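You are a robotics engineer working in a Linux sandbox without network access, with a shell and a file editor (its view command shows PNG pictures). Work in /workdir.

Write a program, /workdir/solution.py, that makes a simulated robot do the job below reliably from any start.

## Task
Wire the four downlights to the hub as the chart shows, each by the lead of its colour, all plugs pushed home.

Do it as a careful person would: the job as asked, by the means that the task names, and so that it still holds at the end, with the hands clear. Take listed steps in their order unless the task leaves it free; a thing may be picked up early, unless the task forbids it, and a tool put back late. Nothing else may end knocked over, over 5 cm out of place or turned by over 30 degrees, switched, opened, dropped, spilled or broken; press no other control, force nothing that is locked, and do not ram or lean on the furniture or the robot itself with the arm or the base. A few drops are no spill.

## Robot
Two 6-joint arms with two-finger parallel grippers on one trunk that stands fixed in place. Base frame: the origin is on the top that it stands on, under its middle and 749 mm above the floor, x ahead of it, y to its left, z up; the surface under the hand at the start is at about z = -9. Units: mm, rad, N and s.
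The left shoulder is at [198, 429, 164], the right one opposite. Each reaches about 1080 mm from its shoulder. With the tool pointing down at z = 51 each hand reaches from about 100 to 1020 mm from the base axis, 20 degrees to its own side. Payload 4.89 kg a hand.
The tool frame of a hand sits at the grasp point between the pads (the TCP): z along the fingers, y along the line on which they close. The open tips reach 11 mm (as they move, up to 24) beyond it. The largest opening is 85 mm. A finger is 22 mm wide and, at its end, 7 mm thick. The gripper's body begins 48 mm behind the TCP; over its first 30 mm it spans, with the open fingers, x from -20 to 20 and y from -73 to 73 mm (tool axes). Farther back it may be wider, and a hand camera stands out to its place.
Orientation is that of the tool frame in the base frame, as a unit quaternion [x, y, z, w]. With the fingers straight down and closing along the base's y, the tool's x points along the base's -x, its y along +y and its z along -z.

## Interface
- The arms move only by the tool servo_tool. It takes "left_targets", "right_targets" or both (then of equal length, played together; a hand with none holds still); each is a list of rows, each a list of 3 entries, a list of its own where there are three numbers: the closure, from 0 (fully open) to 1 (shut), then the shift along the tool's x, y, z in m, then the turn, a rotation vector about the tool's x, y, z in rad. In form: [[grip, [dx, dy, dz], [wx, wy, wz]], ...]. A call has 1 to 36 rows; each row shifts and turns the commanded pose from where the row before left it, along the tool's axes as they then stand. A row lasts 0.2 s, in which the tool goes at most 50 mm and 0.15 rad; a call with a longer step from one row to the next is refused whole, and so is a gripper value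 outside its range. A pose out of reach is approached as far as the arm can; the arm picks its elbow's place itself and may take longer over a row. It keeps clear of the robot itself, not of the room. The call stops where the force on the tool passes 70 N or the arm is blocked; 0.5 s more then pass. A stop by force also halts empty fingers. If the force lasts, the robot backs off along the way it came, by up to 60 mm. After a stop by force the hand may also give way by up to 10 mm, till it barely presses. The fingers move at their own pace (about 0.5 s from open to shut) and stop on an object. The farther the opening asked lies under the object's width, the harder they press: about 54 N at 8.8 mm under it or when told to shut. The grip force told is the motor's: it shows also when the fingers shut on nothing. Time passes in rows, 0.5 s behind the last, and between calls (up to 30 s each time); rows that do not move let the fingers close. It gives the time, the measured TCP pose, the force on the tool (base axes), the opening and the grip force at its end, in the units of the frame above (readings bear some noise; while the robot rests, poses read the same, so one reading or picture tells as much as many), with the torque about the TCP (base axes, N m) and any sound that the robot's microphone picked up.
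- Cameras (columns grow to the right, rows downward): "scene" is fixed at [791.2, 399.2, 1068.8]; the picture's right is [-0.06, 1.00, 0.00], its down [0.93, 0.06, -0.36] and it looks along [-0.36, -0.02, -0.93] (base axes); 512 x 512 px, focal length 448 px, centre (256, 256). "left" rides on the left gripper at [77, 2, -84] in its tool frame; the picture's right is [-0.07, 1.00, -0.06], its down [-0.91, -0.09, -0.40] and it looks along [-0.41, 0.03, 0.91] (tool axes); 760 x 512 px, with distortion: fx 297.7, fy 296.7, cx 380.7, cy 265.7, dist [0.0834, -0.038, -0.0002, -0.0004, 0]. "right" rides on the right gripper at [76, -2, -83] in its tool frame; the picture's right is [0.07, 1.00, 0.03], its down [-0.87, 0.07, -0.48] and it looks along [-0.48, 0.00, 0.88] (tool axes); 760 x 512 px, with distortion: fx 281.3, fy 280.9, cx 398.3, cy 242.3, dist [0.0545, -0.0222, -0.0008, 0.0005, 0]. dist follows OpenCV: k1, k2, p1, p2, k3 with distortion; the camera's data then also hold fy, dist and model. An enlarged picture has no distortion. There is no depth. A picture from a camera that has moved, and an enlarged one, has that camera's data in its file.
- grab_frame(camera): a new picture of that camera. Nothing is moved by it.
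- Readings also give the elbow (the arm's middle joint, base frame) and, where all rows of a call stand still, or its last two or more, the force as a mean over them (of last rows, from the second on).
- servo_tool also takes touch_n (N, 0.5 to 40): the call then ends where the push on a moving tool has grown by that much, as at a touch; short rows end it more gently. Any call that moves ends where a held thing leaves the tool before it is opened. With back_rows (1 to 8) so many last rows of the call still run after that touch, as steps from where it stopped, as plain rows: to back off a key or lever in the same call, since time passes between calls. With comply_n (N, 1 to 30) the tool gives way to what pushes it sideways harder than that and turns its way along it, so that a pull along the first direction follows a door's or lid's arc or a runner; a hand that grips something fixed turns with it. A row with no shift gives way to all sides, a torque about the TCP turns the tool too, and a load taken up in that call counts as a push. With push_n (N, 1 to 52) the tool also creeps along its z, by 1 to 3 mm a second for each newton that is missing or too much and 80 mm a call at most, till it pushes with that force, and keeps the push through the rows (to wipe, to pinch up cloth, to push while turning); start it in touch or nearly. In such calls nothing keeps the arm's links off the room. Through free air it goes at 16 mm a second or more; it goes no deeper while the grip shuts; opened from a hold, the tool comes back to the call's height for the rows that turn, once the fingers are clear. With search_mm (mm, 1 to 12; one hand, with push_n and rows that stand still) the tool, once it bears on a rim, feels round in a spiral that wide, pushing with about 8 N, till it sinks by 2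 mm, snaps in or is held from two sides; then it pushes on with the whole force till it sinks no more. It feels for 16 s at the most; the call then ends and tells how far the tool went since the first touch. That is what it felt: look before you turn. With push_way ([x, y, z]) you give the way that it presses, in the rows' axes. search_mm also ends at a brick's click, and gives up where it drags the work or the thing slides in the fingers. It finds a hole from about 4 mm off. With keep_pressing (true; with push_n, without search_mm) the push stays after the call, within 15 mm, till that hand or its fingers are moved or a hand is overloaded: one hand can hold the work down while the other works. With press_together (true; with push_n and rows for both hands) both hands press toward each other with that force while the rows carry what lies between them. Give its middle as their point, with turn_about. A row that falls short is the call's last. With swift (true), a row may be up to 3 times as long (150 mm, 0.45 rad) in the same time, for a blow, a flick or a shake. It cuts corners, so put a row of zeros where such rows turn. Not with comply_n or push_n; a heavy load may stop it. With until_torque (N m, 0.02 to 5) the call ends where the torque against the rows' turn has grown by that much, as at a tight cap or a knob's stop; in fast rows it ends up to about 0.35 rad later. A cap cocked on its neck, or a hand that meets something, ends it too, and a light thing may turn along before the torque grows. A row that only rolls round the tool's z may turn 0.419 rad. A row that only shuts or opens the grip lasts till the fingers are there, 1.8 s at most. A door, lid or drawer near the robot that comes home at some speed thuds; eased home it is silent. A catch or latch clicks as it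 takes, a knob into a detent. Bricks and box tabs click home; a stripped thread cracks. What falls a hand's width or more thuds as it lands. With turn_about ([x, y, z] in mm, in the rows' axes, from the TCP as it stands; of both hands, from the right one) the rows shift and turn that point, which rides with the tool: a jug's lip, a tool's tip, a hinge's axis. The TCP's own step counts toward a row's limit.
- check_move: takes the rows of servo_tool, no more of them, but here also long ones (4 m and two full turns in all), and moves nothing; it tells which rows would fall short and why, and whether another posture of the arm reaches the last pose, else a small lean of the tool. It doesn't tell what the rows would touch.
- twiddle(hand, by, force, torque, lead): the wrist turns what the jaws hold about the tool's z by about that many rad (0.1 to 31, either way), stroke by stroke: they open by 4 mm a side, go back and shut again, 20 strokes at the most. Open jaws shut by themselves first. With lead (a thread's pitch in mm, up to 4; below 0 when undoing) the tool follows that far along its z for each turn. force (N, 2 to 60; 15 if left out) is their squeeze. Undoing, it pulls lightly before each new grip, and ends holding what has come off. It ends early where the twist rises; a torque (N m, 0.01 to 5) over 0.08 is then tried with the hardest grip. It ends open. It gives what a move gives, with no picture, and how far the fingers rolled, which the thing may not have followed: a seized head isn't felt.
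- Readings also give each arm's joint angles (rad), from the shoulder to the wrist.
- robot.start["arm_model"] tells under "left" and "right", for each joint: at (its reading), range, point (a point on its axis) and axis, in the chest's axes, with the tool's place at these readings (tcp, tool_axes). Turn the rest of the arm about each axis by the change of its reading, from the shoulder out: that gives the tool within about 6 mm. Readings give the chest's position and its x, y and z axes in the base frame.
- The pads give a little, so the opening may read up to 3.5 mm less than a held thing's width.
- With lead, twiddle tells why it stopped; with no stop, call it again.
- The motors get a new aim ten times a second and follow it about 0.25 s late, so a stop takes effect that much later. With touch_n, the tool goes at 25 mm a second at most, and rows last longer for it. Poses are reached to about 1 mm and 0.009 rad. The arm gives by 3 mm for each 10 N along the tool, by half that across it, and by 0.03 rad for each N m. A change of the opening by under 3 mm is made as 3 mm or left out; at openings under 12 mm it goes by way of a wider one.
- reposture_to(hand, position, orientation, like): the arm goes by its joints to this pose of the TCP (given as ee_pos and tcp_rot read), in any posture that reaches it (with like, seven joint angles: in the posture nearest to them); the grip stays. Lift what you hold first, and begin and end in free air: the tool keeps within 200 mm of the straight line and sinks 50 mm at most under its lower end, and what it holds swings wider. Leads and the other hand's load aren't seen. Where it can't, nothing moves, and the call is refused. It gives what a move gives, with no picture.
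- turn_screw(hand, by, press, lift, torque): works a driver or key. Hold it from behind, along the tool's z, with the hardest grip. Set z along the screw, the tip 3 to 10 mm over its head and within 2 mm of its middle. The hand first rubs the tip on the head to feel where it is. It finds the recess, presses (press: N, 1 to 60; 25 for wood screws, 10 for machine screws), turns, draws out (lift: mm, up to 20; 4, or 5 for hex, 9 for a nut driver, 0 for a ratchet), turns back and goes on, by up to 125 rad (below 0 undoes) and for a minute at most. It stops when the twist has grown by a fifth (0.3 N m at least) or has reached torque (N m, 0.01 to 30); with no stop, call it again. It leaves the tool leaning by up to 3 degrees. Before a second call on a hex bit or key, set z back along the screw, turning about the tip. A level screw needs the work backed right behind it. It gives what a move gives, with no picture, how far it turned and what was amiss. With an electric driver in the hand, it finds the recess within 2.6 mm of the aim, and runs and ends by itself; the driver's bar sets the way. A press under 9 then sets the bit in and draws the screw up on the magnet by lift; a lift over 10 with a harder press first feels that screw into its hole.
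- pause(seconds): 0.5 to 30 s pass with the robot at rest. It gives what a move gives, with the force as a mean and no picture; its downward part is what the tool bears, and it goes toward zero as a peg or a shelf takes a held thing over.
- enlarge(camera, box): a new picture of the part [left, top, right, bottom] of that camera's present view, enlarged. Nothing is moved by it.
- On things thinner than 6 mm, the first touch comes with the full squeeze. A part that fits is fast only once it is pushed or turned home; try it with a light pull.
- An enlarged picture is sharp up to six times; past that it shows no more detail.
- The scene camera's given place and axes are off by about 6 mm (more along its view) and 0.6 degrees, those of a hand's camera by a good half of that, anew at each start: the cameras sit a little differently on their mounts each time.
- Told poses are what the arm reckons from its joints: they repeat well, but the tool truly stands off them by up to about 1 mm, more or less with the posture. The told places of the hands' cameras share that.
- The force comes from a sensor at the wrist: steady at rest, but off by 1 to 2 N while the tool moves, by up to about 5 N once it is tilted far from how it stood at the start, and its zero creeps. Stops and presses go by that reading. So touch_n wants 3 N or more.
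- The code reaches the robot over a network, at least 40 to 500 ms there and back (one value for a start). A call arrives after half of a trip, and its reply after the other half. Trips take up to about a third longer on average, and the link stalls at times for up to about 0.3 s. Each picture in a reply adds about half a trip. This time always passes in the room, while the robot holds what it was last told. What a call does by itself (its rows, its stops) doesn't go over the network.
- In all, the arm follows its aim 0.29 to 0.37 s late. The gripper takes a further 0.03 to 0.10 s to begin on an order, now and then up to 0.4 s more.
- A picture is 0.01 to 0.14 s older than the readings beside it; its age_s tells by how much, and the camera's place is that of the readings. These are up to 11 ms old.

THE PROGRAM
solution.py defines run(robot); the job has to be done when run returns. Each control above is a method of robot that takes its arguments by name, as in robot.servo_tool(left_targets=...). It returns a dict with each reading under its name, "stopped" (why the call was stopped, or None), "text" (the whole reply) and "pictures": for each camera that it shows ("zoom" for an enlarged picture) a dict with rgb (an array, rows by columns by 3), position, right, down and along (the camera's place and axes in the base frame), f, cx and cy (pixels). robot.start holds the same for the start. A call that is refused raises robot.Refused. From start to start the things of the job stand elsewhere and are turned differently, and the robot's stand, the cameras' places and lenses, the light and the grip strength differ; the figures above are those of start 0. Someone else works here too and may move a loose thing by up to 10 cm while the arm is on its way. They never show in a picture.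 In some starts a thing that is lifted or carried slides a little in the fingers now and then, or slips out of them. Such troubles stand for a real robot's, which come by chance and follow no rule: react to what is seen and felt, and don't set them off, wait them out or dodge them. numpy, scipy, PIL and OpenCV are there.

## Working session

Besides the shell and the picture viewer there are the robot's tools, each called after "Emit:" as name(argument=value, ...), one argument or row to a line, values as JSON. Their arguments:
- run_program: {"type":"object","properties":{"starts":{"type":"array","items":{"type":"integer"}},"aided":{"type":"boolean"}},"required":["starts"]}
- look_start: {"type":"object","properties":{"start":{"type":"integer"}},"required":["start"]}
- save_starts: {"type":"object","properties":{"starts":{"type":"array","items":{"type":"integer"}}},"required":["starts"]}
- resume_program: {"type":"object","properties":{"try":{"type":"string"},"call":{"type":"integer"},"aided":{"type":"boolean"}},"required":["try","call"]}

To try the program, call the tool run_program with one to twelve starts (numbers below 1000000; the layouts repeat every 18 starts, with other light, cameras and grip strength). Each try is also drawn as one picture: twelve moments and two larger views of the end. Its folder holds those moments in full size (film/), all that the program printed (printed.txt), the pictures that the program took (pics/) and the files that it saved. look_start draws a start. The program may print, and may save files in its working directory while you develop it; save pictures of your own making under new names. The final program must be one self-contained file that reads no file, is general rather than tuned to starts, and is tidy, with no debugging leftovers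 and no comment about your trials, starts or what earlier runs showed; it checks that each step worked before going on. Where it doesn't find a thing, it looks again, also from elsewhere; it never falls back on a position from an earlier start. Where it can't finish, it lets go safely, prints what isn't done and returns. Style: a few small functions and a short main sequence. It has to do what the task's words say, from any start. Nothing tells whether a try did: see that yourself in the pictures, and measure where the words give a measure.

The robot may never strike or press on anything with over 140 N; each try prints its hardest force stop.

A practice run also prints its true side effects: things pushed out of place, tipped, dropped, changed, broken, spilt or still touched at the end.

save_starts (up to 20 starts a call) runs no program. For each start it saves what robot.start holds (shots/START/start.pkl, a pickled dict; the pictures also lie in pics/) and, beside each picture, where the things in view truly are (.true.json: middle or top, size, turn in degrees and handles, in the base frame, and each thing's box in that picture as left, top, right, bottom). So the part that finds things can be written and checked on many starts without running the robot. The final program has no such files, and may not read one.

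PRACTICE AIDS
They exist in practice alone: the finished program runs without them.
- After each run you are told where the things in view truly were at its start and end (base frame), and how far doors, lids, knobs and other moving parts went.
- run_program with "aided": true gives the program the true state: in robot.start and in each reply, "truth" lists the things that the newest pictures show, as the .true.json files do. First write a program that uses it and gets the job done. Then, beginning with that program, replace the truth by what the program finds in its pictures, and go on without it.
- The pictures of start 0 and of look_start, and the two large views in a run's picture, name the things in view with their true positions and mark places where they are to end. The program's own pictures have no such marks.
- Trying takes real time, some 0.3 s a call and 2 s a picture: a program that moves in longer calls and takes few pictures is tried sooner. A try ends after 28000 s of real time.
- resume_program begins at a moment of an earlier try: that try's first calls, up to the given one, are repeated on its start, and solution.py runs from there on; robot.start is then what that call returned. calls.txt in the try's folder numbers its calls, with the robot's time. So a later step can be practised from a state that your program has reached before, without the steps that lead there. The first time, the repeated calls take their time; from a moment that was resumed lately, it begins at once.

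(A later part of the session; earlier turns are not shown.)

View /workdir/v/sc3.png

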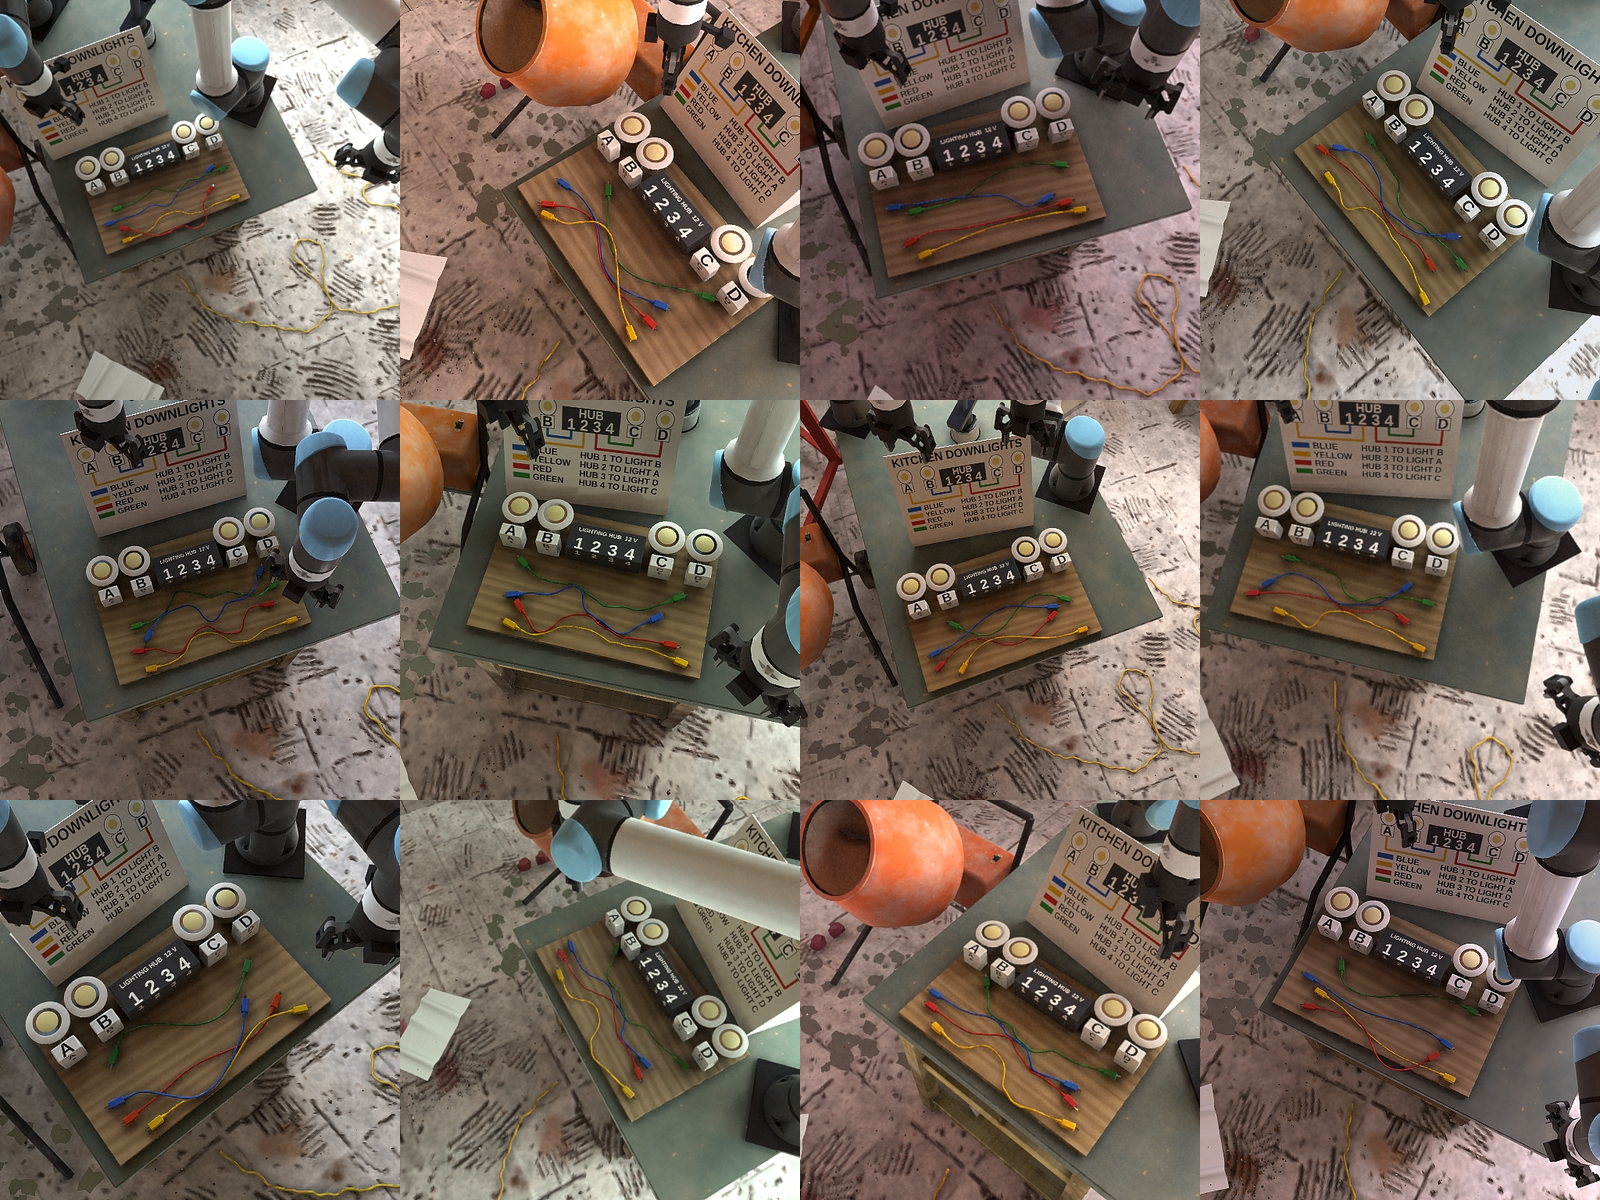

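```bash
cd /workdir; mkdir -p dev; cat > dev/base.py <<'EOF'
import pickle
import numpy as np
import cv2
from scipy.spatial.transform import Rotation as Rot

def down(yaw, pitch=0.0):
    """tool x at yaw (deg), fingers down; pitch>0 tips the fingers toward tool -x"""
    a=np.radians(yaw)
    x=np.array([np.cos(a),np.sin(a),0.]); z=np.array([0,0,-1.])
    R=np.column_stack([x,np.cross(z,x),z])
    return R@Rot.from_rotvec([0,-np.radians(pitch),0]).as_matrix()

class Arm:
    def __init__(s, robot, side):
        s.r=robot; s.side=side; s.last=robot.start; s.grip=0.; s.n=0
    @property
    def p(s): return np.array(s.last[s.side+'_ee_pos'],float)
    @property
    def R(s): return Rot.from_quat(s.last[s.side+'_tcp_rot']).as_matrix()
    @property
    def yaw(s): return np.degrees(np.arctan2(s.R[1,0],s.R[0,0]))%360
    def rows(s, rows, **kw):
        for i in range(0,len(rows),36):
            s.last=s.r.servo_tool(**{s.side+'_targets':rows[i:i+36]},**kw)
            if s.last['stopped']: print('STOP',s.last['stopped']); break
        return s.last
    def go(s,p,R=None,grip=None,step=40,turn=0.14,**kw):
        if grip is not None: s.grip=grip
        p=np.array(p,float); p0,R0=s.p,s.R
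        if R is None: R=R0
        w=Rot.from_matrix(R0.T@R).as_rotvec()
        n=int(max(1,np.ceil(np.linalg.norm(p-p0)/step),np.ceil(np.linalg.norm(w)/turn)))
        rows=[]
        for i in range(n):
            Ri=R0@Rot.from_rotvec(w*i/n).as_matrix()
            rows.append([s.grip,(Ri.T@(p-p0)/n/1000).tolist(),(w/n).tolist()])
        s.rows(rows,**kw)
        print('go',np.round(p,1),'err',np.round(s.p-p,2),np.round(Rot.from_matrix(R.T@s.R).as_rotvec(),4),'t',s.last['clock'],'q',s.last[s.side+'_joint angles'],'F',s.last[s.side+'_wrist_force'],'w',s.last[s.side+'_grip_width'],list(s.last.get('pictures',{})))
        return s.last
def save(name,obj): pickle.dump(obj,open(name+'.pkl','wb'))
EOF
cat > dev/e1.py <<'EOF'
def run(robot):
    T=robot.start['truth']
    print(type(T)); 
    th=T['things'] if isinstance(T,dict) and 'things' in T else T
    b=[t for t in th if t['name']=='downlight board'][0]
    print(b)
    a=np.radians(b['yaw']); u=np.array([np.cos(a),np.sin(a),0]); n=np.array([np.sin(a),-np.cos(a),0])
    c=np.array(b['centre']); c[2]=0
    L=Arm(robot,'left')
    yaw=b['yaw']-90
    r=L.go(c+n*90+[0,0,200],down(yaw))
    print(r['text'])
    r=robot.grab_frame(camera='left'); print(r['text']); print(r.keys()); save('a',r)
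    r=L.go(c+n*50+[0,0,50],down(yaw))
    r=robot.grab_frame(camera='left'); save('b',r)
    r=robot.enlarge(camera='left',box=[280,150,480,350]); print(r['text']); save('c',r)
    print({k:(v if k!='rgb' else v.shape) for k,v in r['pictures']['zoom'].items()})
    r=L.go(c+n*50-u*160+[0,0,50],down(yaw))
    r=robot.grab_frame(camera='left'); save('d',r)
    r=robot.enlarge(camera='left',box=[230,150,530,350]); save('e',r)
    print({k:(v if k!='rgb' else v.shape) for k,v in r['pictures']['zoom'].items()})
    r=L.go([656,216,50],down(173))
    r=robot.grab_frame(camera='left'); save('f',r)
    r=robot.enlarge(camera='left',box=[280,200,480,400]); save('g',r)
    r=robot.enlarge(camera='scene',box=[110,180,340,410]); save('h',r)
EOF
cat dev/base.py dev/e1.py > solution.py
```

```text
(no output)
```

Emit:
run_program(
  starts=[0],
  aided=true,
)

```text
start 0: the program ran to its end; ended at 14 s after 12 calls; force stops 0; side effects: none; picture: runs/003_start0/film.png
truly, at the start (base frame, mm): blue lead middle [519.0, 339.0, 5.0]; blue plug middle [656.0, 216.0, 9.0], turned -7.0 degrees; blue plug middle [362.0, 432.0, 9.0], turned 166.0 degrees; yellow lead middle [544.0, 409.0, 5.0]; yellow plug middle [681.0, 290.0, 9.0], turned -52.0 degrees; yellow plug middle [418.0, 544.0, 9.0], turned -116.0 degrees; red lead middle [574.0, 416.0, 4.0]; red plug middle [654.0, 268.0, 10.0], turned 103.0 degrees; red plug middle [435.0, 462.0, 9.0], turned 173.0 degrees; green lead middle [472.0, 343.0, 5.0]; green plug middle [604.0, 217.0, 9.0], turned 164.0 degrees; green plug middle [341.0, 471.0, 9.0], turned 9.0 degrees; wiring chart middle [325.0, 11.0, 122.0], turned 138.0 degrees; downlight board middle [463.0, 307.0, 22.0], turned 136.0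 degrees
truly, at the end (base frame, mm): blue lead middle [519.0, 339.0, 5.0]; blue plug middle [656.0, 216.0, 9.0], turned -7.0 degrees; blue plug middle [362.0, 432.0, 9.0], turned 166.0 degrees; yellow lead middle [544.0, 409.0, 5.0]; yellow plug middle [681.0, 290.0, 9.0], turned -52.0 degrees; yellow plug middle [418.0, 544.0, 9.0], turned -116.0 degrees; red lead middle [574.0, 416.0, 4.0]; red plug middle [654.0, 268.0, 10.0], turned 103.0 degrees; red plug middle [435.0, 462.0, 9.0], turned 173.0 degrees; green lead middle [472.0, 343.0, 5.0]; green plug middle [604.0, 217.0, 9.0], turned 164.0 degrees; green plug middle [341.0, 471.0, 9.0], turned 9.0 degrees; wiring chart middle [325.0, 11.0, 122.0], turned 138.0 degrees; downlight board middle [463.0, 307.0, 22.0], turned 136.0 degrees
<class 'list'>
{'name': 'downlight board', 'centre': [463.0, 307.0, 22.0], 'size': [487.0, 315.0, 63.0], 'yaw': 136.0, 'tilt': 0, 'foot_top_z': [-9.0, 54.0]}
go [525.5 371.7 200. ] err [-0.32 -0.34 -0.4 ] [ 0.0026 -0.0011 -0.0009] t 4.3 q [-0.185, -0.033, 0.0, 1.99, 1.953, 1.573, -2.525] F [0.6, 0.1, 0.3] w 85.2 []
clock: 4.3
left_ee_pos: [525.2, 371.4, 199.6]
left_tcp_rot: [0.92, 0.391, -0.001, -0.001]
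left_wrist_force: [0.6, 0.1, 0.3]
left_torque: [0.0, 0.12, 0.0]
left_grip_width: 85.2
left_grip_force: 0.1
left_joint angles: [-0.185, -0.033, 0.0, 1.99, 1.953, 1.573, -2.525]
left_elbow: [47.2, 410.2, 588.8]
right_ee_pos: [473.0, 38.7, 245.5]
right_tcp_rot: [0.0, 1.0, 0.0, 0.0]
right_wrist_force: [0.1, 0.2, 0.1]
right_torque: [-0.03, 0.0, 0.0]
right_grip_width: 85.2
right_grip_force: 0.0
right_joint angles: [0.62, 0.286, 0.0, 1.503, 1.787, 1.571, 0.62]
right_elbow: [153.0, -345.0, 572.2]
left joints allow a turn about the tool's z of: [0.524, -5.585]
chest position: [-0.1, 0.2, 163.9]
chest axes: [[1.0, -0.0001, 0.0], [0.0001, 1.0, 0.0], [0.0, 0.0, 1.0]]
taken
dict_keys(['stopped', 'text', 'taken', 'truth', 'pictures'])
go [497.7 343.   50. ] err [0.77 0.33 0.  ] [ 0.0003  0.0045 -0.0009] t 5.9 q [-0.133, 0.148, 0.0, 2.265, 2.417, 1.573, -2.47] F [0.7, 0.3, 0.1] w 85.2 []
2.57 times; it has an f, cx and cy of its own
{'position': array([553.8, 398.4, 134.2]), 'right': array([ 0.6675, -0.7421,  0.0612]), 'down': array([-0.6973, -0.594 ,  0.4011]), 'along': array([-0.2614, -0.3104, -0.9139]), 'f': 764.8, 'cx': 381.4, 'cy': 294.8, 'age_s': 0.027, 'rgb': (511, 760, 3)}
go [612.8 231.8  50. ] err [-0.63  0.88  0.4 ] [-0.0037 -0.0016 -0.0027] t 8.5 q [0.094, 0.421, 0.0, 1.874, 2.297, 1.567, -2.243] F [0.1, -0.2, 0.1] w 85.2 []
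{'position': array([667.5, 288.5, 134.7]), 'right': array([ 0.6681, -0.7414,  0.0634]), 'down': array([-0.6961, -0.5925,  0.4054]), 'along': array([-0.263 , -0.315 , -0.9119]), 'f': 764.8, 'cx': 381.4, 'cy': 294.8, 'age_s': 0.045, 'rgb': (511, 760, 3)}
go [656. 216.  50.] err [-0.4 -0.7  0.4] [-0.0019  0.0021  0.0059] t 13.5 q [0.117, 0.511, 0.0, 1.726, 2.234, 1.573, -0.01] F [-0.1, 0.2, -0.3] w 85.2 []
```

```bash
cd /workdir; ls runs/003_start0 runs/003_start0/*/; cat runs/003_start0/calls.txt | cut -c1-200; cat > dev/mont.py <<'EOF'
import sys,glob
from PIL import Image
out=sys.argv[1]; cols=int(sys.argv[2]); w=int(sys.argv[3]); fs=sys.argv[4:]
ims=[Image.open(f).convert('RGB') for f in fs]
ims=[i.resize((w,int(i.height*w/i.width)),Image.LANCZOS) for i in ims]
h=max(i.height for i in ims)
M=Image.new('RGB',(w*cols,h*((len(ims)+cols-1)//cols)))
for k,i in enumerate(ims): M.paste(i,((k%cols)*w,(k//cols)*h))
M.save(out)
EOF
python3 dev/mont.py v/m.png 2 760 $(ls runs/003_start0/pics/*.png | tail -8 | head -6)
```

```text
runs/003_start0:
a.pkl
b.pkl
c.pkl
calls.txt
d.pkl
e.pkl
f.pkl
film
film.png
g.pkl
h.pkl
pics
printed.txt
solution.py

runs/003_start0/film/:
00_0s.png
01_0s.png
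02_6s.png
03_6s.png
04_6s.png
05_6s.png
06_14s.png
07_14s.png
08_14s.png
09_14s.png
10_14s.png
11_14s.png

runs/003_start0/pics/:
000_left.json
000_left.png
000_right.json
000_right.png
000_scene.json
000_scene.png
002_left.json
002_left.png
005_left.json
005_left.png
006_zoom.json
006_zoom.png
008_left.json
008_left.png
009_zoom.json
009_zoom.png
012_left.json
012_left.png
013_zoom.json
013_zoom.png
014_zoom.json
014_zoom.png
1 4.3 s servo_tool
2 4.3 s grab_frame
3 5.9 s servo_tool
4 6.0 s grab_frame
5 6.1 s enlarge
6 8.5 s servo_tool
7 8.6 s grab_frame
8 8.7 s enlarge
9 13.5 s servo_tool
10 13.6 s grab_frame
11 13.7 s enlarge
12 13.8 s enlarge
```

View /workdir/v/m.png

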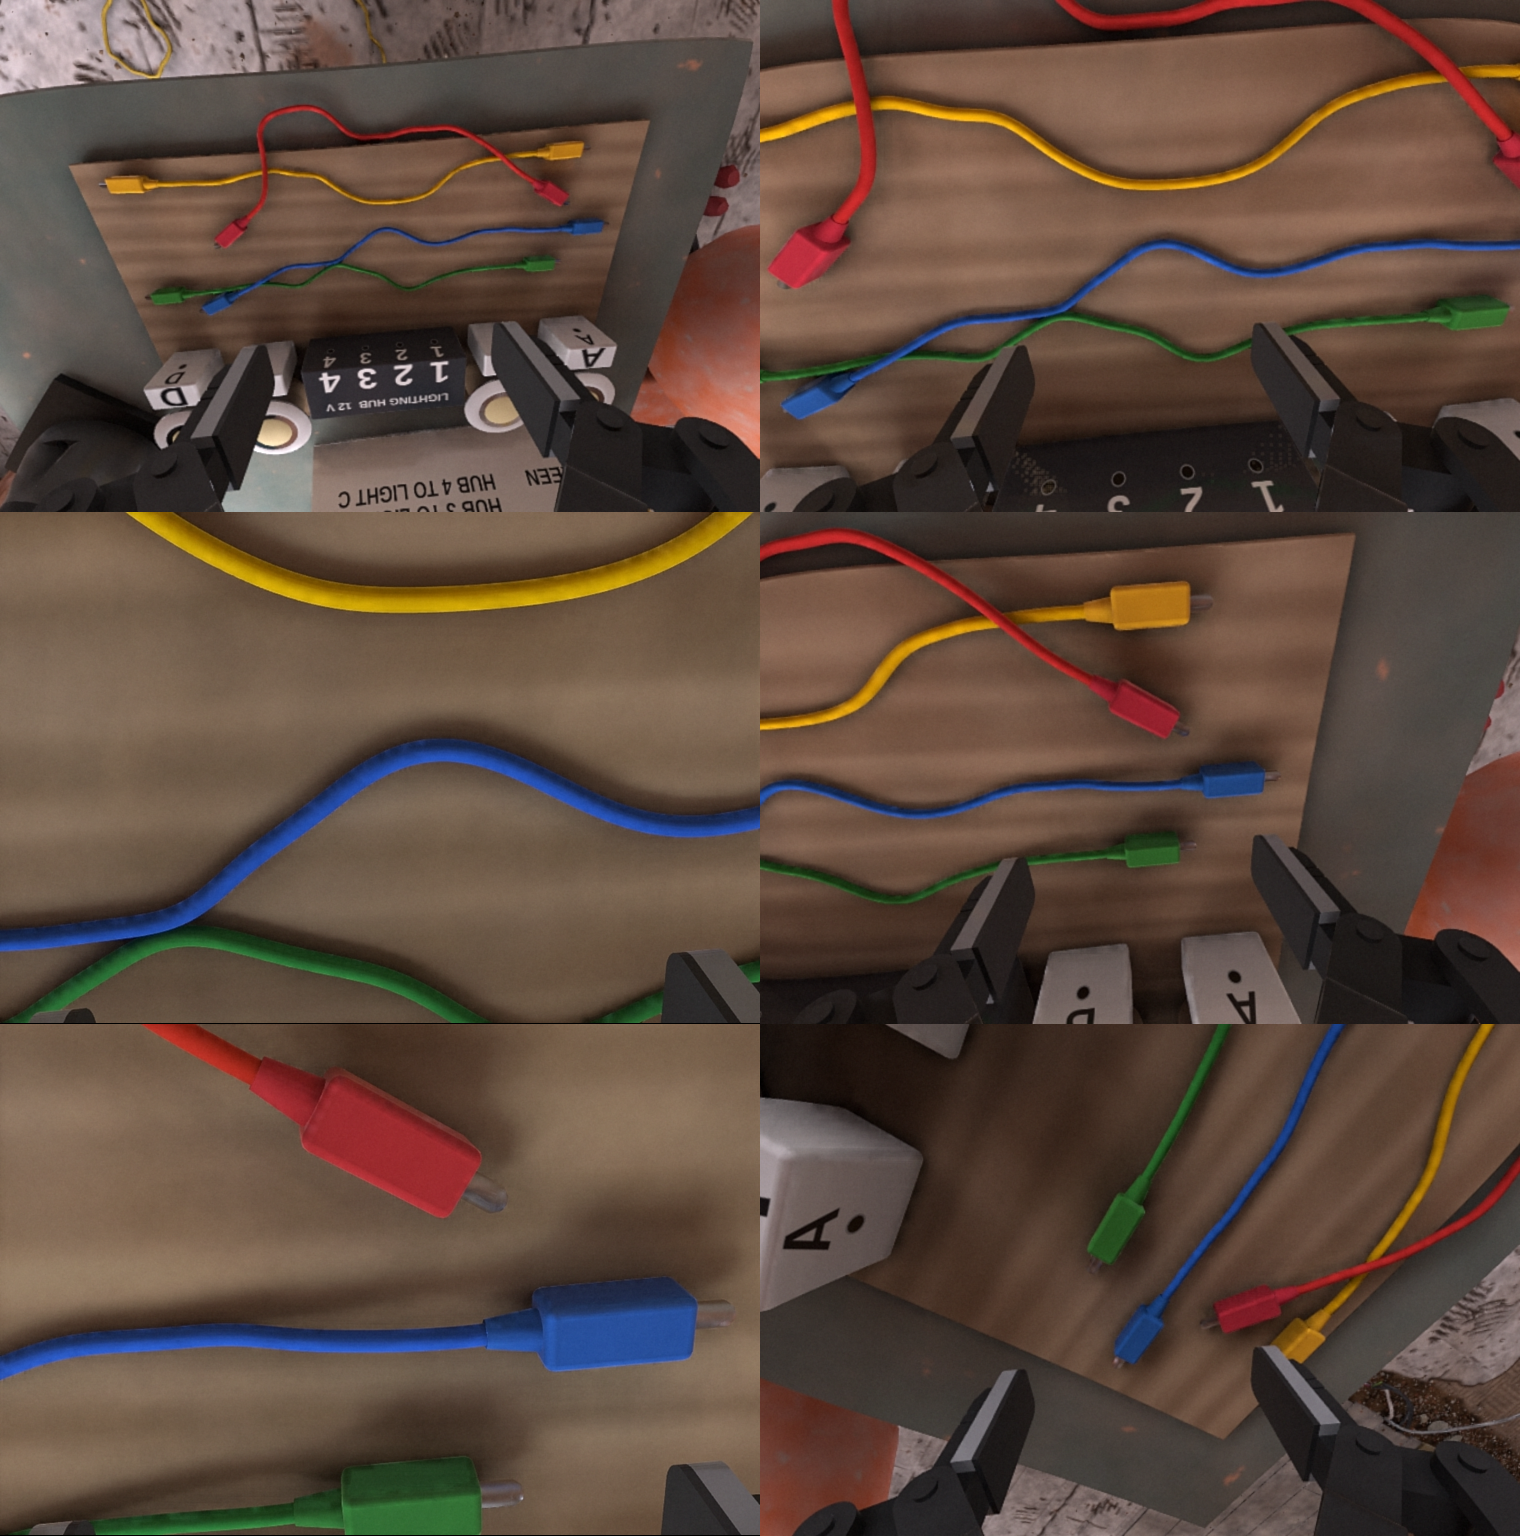

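```bash
cd /workdir; cat > dev/e2.py <<'EOF'
def proj(pic,P):
    d=np.asarray(P,float)-pic['position']
    x,y,z=d@pic['right'],d@pic['down'],d@pic['along']
    x,y=x/z,y/z
    if 'dist' in pic:
        k1,k2,p1,p2,k3=pic['dist']; r2=x*x+y*y; g=1+k1*r2+k2*r2*r2+k3*r2**3
        x,y=x*g+2*p1*x*y+p2*(r2+2*x*x),y*g+p1*(r2+2*y*y)+2*p2*x*y
    return np.stack([pic['cx']+pic['f']*x,pic['cy']+pic.get('fy',pic['f'])*y],-1)
def run(robot):
    th=robot.start['truth']
    b=[t for t in th if t['name']=='downlight board'][0]
    a=np.radians(b['yaw']); u=np.array([np.cos(a),np.sin(a),0]); n=np.array([np.sin(a),-np.cos(a),0])
    c=np.array(b['centre']); c[2]=0
    L=Arm(robot,'left')
    yaw=b['yaw']-90
    r=robot.enlarge(camera='scene',box=[110,180,340,410]); save('s0',r); print(r['text'])
    r=robot.enlarge(camera='scene',box=[0,100,210,310]); save('s1',r); print(r['text'])
    r=L.go(c+n*90+[0,0,200],down(yaw))
    k=0
    for du,dn,h,pitch in [(0,20,150,20),(0,10,50,30),(-160,10,50,30),(160,10,50,30),(0,-20,80,0),(-160,-20,80,0)]:
        r=L.go(c+n*dn+u*du+[0,0,h],down(yaw,pitch))
        r=robot.grab_frame(camera='left'); save(f'a{k}',r)
        q=proj(r['pictures']['left'],c+u*du-n*50+[0,0,25])
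        r=robot.enlarge(camera='left',box=[int(q[0]-150),int(q[1]-100),int(q[0]+150),int(min(512,q[1]+100))]); print(r['text']); save(f'z{k}',r)
        k+=1
EOF
cat dev/base.py dev/e2.py > solution.py
```

```text
(no output)
```

Emit:
run_program(
  starts=[0],
  aided=true,
)

```text
start 0: the program ran to its end; ended at 16 s after 21 calls; force stops 0; side effects: none; picture: runs/004_start0/film.png
truly, at the start (base frame, mm): blue lead middle [519.0, 339.0, 5.0]; blue plug middle [656.0, 216.0, 9.0], turned -7.0 degrees; blue plug middle [362.0, 432.0, 9.0], turned 166.0 degrees; yellow lead middle [544.0, 409.0, 5.0]; yellow plug middle [681.0, 290.0, 9.0], turned -52.0 degrees; yellow plug middle [418.0, 544.0, 9.0], turned -116.0 degrees; red lead middle [574.0, 416.0, 4.0]; red plug middle [654.0, 268.0, 10.0], turned 103.0 degrees; red plug middle [435.0, 462.0, 9.0], turned 173.0 degrees; green lead middle [472.0, 343.0, 5.0]; green plug middle [604.0, 217.0, 9.0], turned 164.0 degrees; green plug middle [341.0, 471.0, 9.0], turned 9.0 degrees; wiring chart middle [325.0, 11.0, 122.0], turned 138.0 degrees; downlight board middle [463.0, 307.0, 22.0], turned 136.0 degrees
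truly, at the end (base frame, mm): blue lead middle [519.0, 339.0, 5.0]; blue plug middle [656.0, 216.0, 9.0], turned -7.0 degrees; blue plug middle [362.0, 432.0, 9.0], turned 166.0 degrees; yellow lead middle [544.0, 409.0, 5.0]; yellow plug middle [681.0, 290.0, 9.0], turned -52.0 degrees; yellow plug middle [418.0, 544.0, 9.0], turned -116.0 degrees; red lead middle [574.0, 416.0, 4.0]; red plug middle [654.0, 268.0, 10.0], turned 103.0 degrees; red plug middle [435.0, 462.0, 9.0], turned 173.0 degrees; green lead middle [472.0, 343.0, 5.0]; green plug middle [604.0, 217.0, 9.0], turned 164.0 degrees; green plug middle [341.0, 471.0, 9.0], turned 9.0 degrees; downlight board middle [463.0, 307.0, 22.0], turned 136.0 degrees; wiring chart middle [325.0, 11.0, 122.0], turned 138.0 degrees
2.23 times; it has an f, cx and cy of its own
2.44 times; it has an f, cx and cy of its own
go [525.5 371.7 200. ] err [-0.42 -0.84 -0.6 ] [0.     0.     0.0017] t 4.5 q [-0.185, -0.037, 0.0, 1.991, 1.957, 1.571, -2.525] F [-0.1, 0.3, 0.0] w 85.2 []
go [476.9 321.4 150. ] err [0.21 0.91 0.  ] [ 0.0004  0.0022 -0.0027] t 5.8 q [-0.204, 0.033, 0.0, 2.023, 1.765, 1.379, -2.569] F [0.3, 1.4, -0.9] w 85.2 []
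2.57 times; it has an f, cx and cy of its own
go [469.9 314.2  50. ] err [-0.15 -0.19 -0.1 ] [ 0.0009 -0.0043  0.0043] t 7.3 q [-0.237, 0.25, 0.0, 2.089, 1.881, 1.297, -2.646] F [0.4, 1.3, -1.3] w 85.2 []
2.58 times; it has an f, cx and cy of its own
go [585. 203.  50.] err [0.86 0.15 0.5 ] [-0.001   0.0024 -0.001 ] t 9.2 q [-0.007, 0.503, 0.0, 1.723, 1.843, 1.206, -2.416] F [0.1, 1.2, -1.8] w 85.2 []
2.58 times; it has an f, cx and cy of its own
go [354.9 425.3  50. ] err [-1.15 -0.84 -0.3 ] [-0.0022  0.0043 -0.0025] t 12.0 q [-0.592, 0.007, 0.0, 2.361, 1.859, 1.464, -2.957] F [0.3, 1.0, -1.6] w 85.2 []
2.58 times; it has an f, cx and cy of its own
go [449.1 292.6  80. ] err [-0.21  0.29  0.2 ] [-0.004  -0.006   0.0017] t 14.1 q [-0.021, -0.002, 0.0, 2.321, 2.318, 1.566, -2.361] F [-0.1, 0.5, 0.3] w 85.2 []
2.58 times; it has an f, cx and cy of its own
go [564.2 181.5  80. ] err [ 0.6   0.23 -1.7 ] [0.0081 0.0013 0.0017] t 16.1 q [0.201, 0.33, 0.0, 1.916, 2.241, 1.576, -2.138] F [0.3, 0.7, 0.2] w 85.2 []
2.58 times; it has an f, cx and cy of its own
```

```bash
cd /workdir; ls runs/004_start0/pics/*.png | tail -n +4 | xargs -n1 basename | tr '\n' ' '; python3 dev/mont.py v/m.png 2 700 $(ls runs/004_start0/pics/*.png | tail -n +4 | sed -n '1p;2p;3p;6p;8p;12p')
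```

```text
001_zoom.png 002_zoom.png 006_left.png 007_zoom.png 009_left.png 010_zoom.png 012_left.png 013_zoom.png 016_left.png 017_zoom.png 019_left.png 020_zoom.png 022_left.png 023_zoom.png 
```

View /workdir/v/m.png

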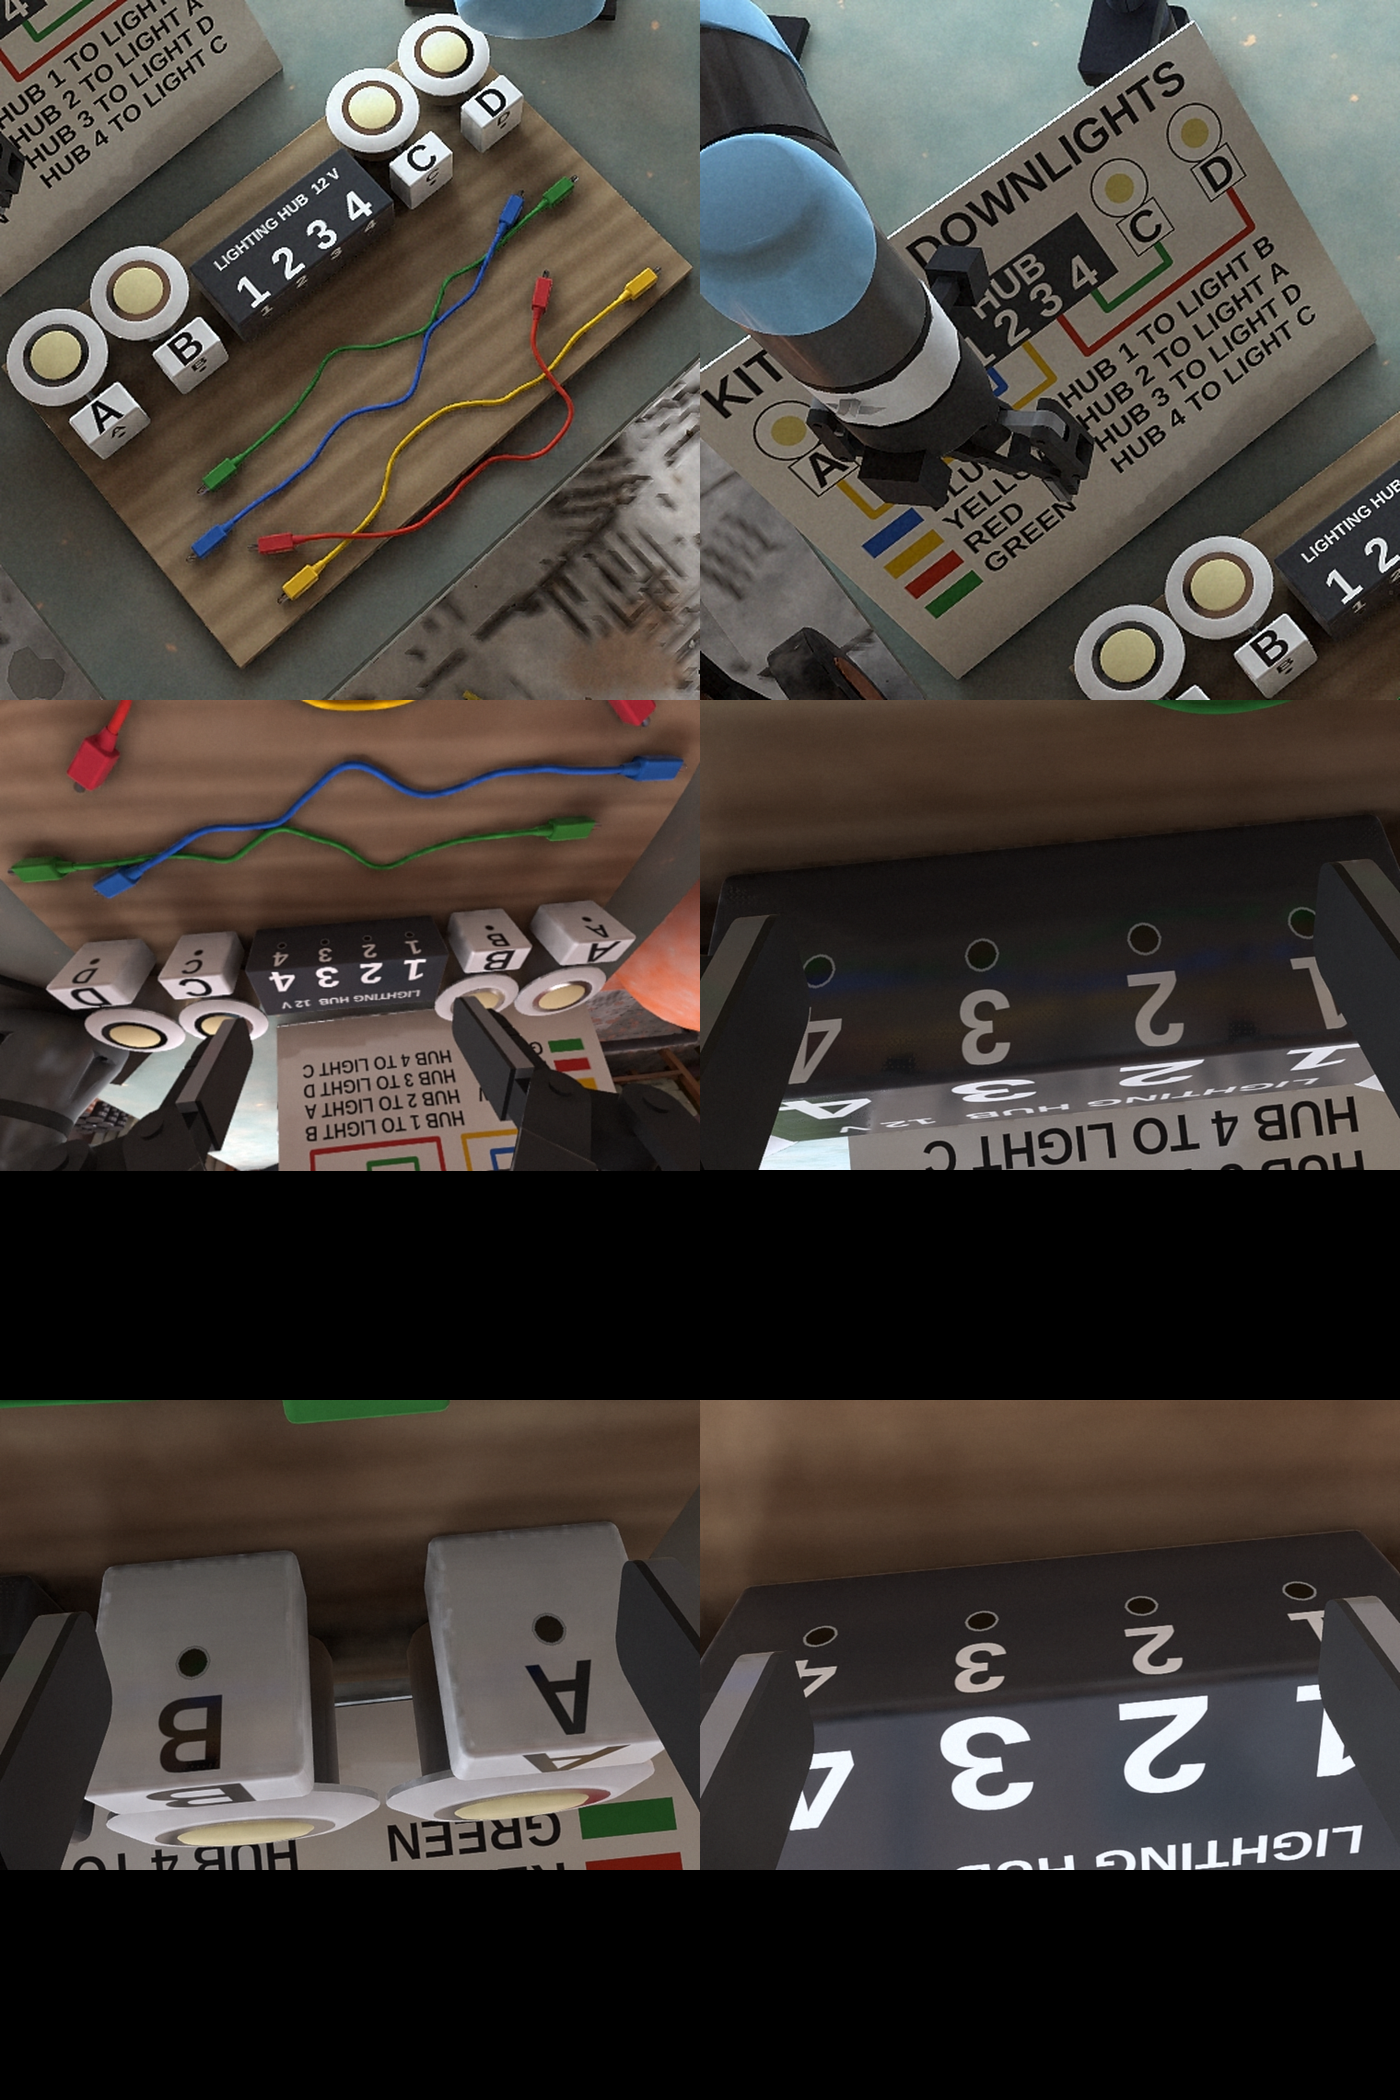

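```bash
cd /workdir; cat > dev/geo.py <<'EOF'
import pickle, numpy as np, cv2, json
from PIL import Image
def load(f): return pickle.load(open(f,'rb'))
def pic_of(f):
    r=load(f); return list(r['pictures'].values())[0]
def pngpic(f):
    p=json.load(open(f[:-4]+'.json')); p={k:(np.array(v) if isinstance(v,list) else v) for k,v in p.items()}
    p['rgb']=np.array(Image.open(f).convert('RGB')); return p
def proj(pic,P):
    d=np.asarray(P,float)-pic['position']
    x,y,z=d@pic['right'],d@pic['down'],d@pic['along']
    x,y=x/z,y/z
    if 'dist' in pic:
        k1,k2,p1,p2,k3=pic['dist']; r2=x*x+y*y; g=1+k1*r2+k2*r2*r2+k3*r2**3
        x,y=x*g+2*p1*x*y+p2*(r2+2*x*x),y*g+p1*(r2+2*y*y)+2*p2*x*y
    return np.stack([pic['cx']+pic['f']*x,pic['cy']+pic.get('fy',pic['f'])*y],-1)
def ray(pic,q):
    K=np.array([[pic['f'],0,pic['cx']],[0,pic.get('fy',pic['f']),pic['cy']],[0,0,1]])
    xy=cv2.undistortPoints(np.array(q,float).reshape(-1,1,2),K,np.array(pic.get('dist',np.zeros(5)),float)).reshape(2)
    d=xy[0]*pic['right']+xy[1]*pic['down']+pic['along']; return d/np.linalg.norm(d)
def tri(obs):
    A=np.zeros((3,3)); b=np.zeros(3)
    for pic,q in obs:
        d=ray(pic,q); M=np.eye(3)-np.outer(d,d); A+=M; b+=M@pic['position']
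    P=np.linalg.solve(A,b); return P,[np.round(proj(p,P)-q,1) for p,q in obs]
def ortho(pic,o,a,b,ra,rb,res):
    A,B=np.meshgrid(np.arange(*ra,res),np.arange(*rb,res))
    q=proj(pic,o+A[...,None]*a+B[...,None]*b).astype('float32')
    return cv2.remap(pic['rgb'],q[...,0],q[...,1],cv2.INTER_LINEAR)
EOF
cat > dev/m1.py <<'EOF'
from geo import *
D='runs/004_start0/'
a=np.radians(136); u=np.array([np.cos(a),np.sin(a),0]); n=np.array([np.sin(a),-np.cos(a),0]); c=np.array([463,307,0.])
B=np.array([u,n,[0,0,1]])
z1,z4,z2,z5=[pic_of(D+f'z{k}.pkl') for k in (1,4,2,5)]
s=760/700
for q1,q4 in [((819,970),(820,1636)),((982,955),(982,1620)),((1144,938),(1141,1605)),((1303,921),(1298,1590))]:
    P,e=tri([(z1,(np.array(q1)-[700,700])*s),(z4,(np.array(q4)-[700,1400])*s)]); print(B@(P-c),e)
ims=[]
for p,z in [(pic_of(D+'s0.pkl'),54),(pic_of('runs/003_start0/a.pkl'),45)]:
    im=ortho(p,c+[0,0,z],u,n,(-260,260),(-180,-20),1/3)
    for x in range(-250,260,10): cv2.line(im,((x+260)*3,0),((x+260)*3,12 if x%50 else 480),(255,0,255),1)
    for y in range(-180,-20,10): cv2.line(im,(0,(y+180)*3),(12 if y%50 else 1560,(y+180)*3),(255,0,255),1)
    ims.append(im)
Image.fromarray(np.vstack(ims)).save('v/m.png')
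EOF
PYTHONPATH=dev:$PYTHONPATH python3 dev/m1.py
```

```text
[ 52.13616512 -38.4758879   30.12157988] [array([-0.1,  0.1]), array([ 0.1, -0.1])]
[ 15.37934686 -38.12439414  30.57351542] [array([0.6, 0. ]), array([-0.5, -0. ])]
[-21.24152849 -38.49540104  30.31856824] [array([0.1, 0.1]), array([-0.1, -0. ])]
[-57.93685626 -38.86383806  29.99361503] [array([0.3, 0.1]), array([-0.2, -0. ])]
```

View /workdir/v/m.png

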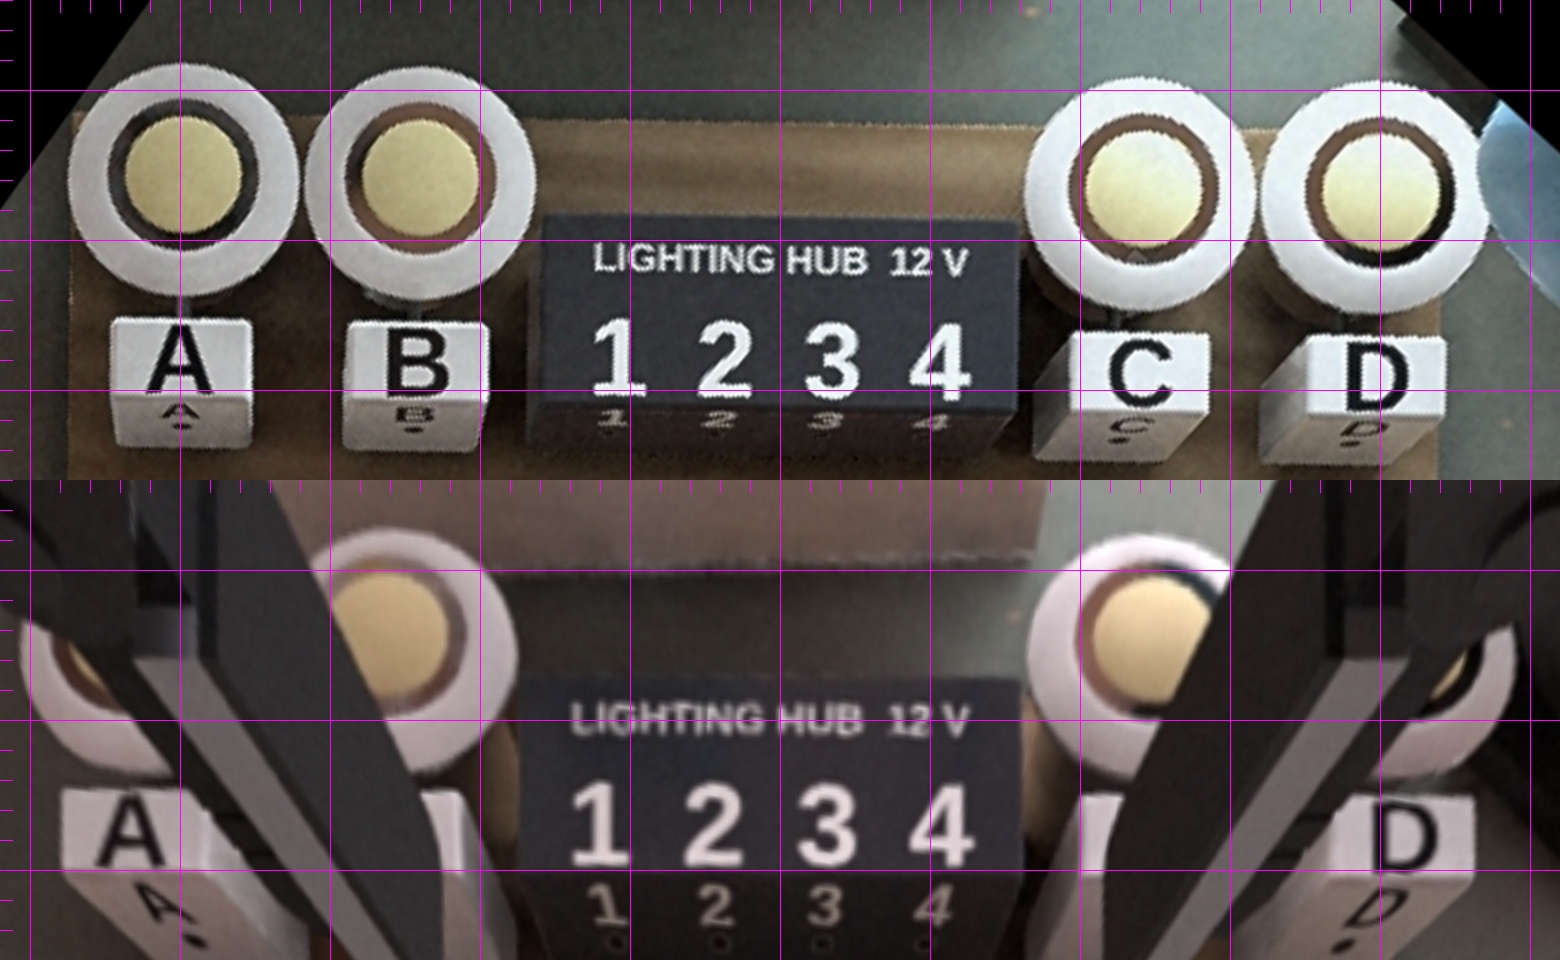

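```bash
cd /workdir; cat >> dev/base.py <<'EOF'
def proj(pic,P):
    d=np.asarray(P,float)-pic['position']
    x,y,z=d@pic['right'],d@pic['down'],d@pic['along']
    x,y=x/z,y/z
    if 'dist' in pic:
        k1,k2,p1,p2,k3=pic['dist']; r2=x*x+y*y; g=1+k1*r2+k2*r2*r2+k3*r2**3
        x,y=x*g+2*p1*x*y+p2*(r2+2*x*x),y*g+p1*(r2+2*y*y)+2*p2*x*y
    return np.stack([pic['cx']+pic['f']*x,pic['cy']+pic.get('fy',pic['f'])*y],-1)
def brief(r):
    return ' | '.join(l for l in r['text'].split('\n') if not l.startswith(('right_','chest','left_elbow','left_joint','left joints')))
def zoom(robot,P,name,half=60):
    r=robot.grab_frame(camera='left'); save(name+'f',r)
    q=proj(r['pictures']['left'],P)
    r=robot.enlarge(camera='left',box=[int(q[0]-half*1.48),int(q[1]-half),int(q[0]+half*1.48),int(min(512,q[1]+half))]); save(name,r)
    return r
def plugs(r,col): return [(t['centre'],t['tilt']) for t in r['truth'] if t['name']==col+' plug']
EOF
cat > dev/e3.py <<'EOF'
def run(robot):
    th=robot.start['truth']
    b=[t for t in th if t['name']=='downlight board'][0]
    a=np.radians(b['yaw']); u=np.array([np.cos(a),np.sin(a),0]); n=np.array([np.sin(a),-np.cos(a),0])
    c=np.array(b['centre']); c[2]=0; Z=np.array([0,0,1.])
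    L=Arm(robot,'left')
    yaw=b['yaw']-90
    d=np.array([15,-14,0.]); d/=np.linalg.norm(d)
    g=np.array([681,290,0.])-2*d
    L.go([600,300,150],down(137),grip=1)
    L.go([590,300,40],down(137))
    r=L.go([590,300,20],down(137),touch_n=4,step=2); print(brief(r))
    L.go([590,300,50],down(137),grip=0.65)
    L.go(g+Z*50,down(137))
    zoom(robot,g+Z*9,'a')
    L.go(g+Z*27.5,down(137),step=10)
    L.grip=1
    r=L.rows([[1,[0,0,0],[0,0,0]]]); print(brief(r))
    r=zoom(robot,g+Z*9,'b'); print(plugs(r,'yellow'))
    L.go(g+Z*100,down(137))
    r=zoom(robot,L.p-Z*19,'c'); print(plugs(r,'yellow'))
    S=c-205*u-38.5*n+Z*29
    L.go(S+n*45+Z*70,down(yaw))
    L.go(S+n*32+Z*19,down(yaw))
    L.go(S+n*32+Z*19,down(yaw))
    r=zoom(robot,S+n*15,'d'); print(plugs(r,'yellow'))
    r=L.go(S+n*10+Z*19,down(yaw),touch_n=4,step=2); print(brief(r))
    r=zoom(robot,S+n*15,'e'); print(plugs(r,'yellow'))
    r=L.rows([[1,[0,0,0],[0,0,0]]]*2,push_n=25,search_mm=4,push_way=[-1,0,0]); print(brief(r)); print(r.keys())
    r=zoom(robot,S+n*15,'f'); print(plugs(r,'yellow'))
    r=robot.pause(seconds=0.5); print(brief(r))
    r=L.rows([[0.7,[0,0,0],[0,0,0]]]); print(brief(r)); L.grip=0.7
    L.go(L.p+Z*40)
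    r=zoom(robot,S+n*15,'g'); print(plugs(r,'yellow')); print(r['truth'])
EOF
cat dev/base.py dev/e3.py > solution.py
```

```text
(no output)
```

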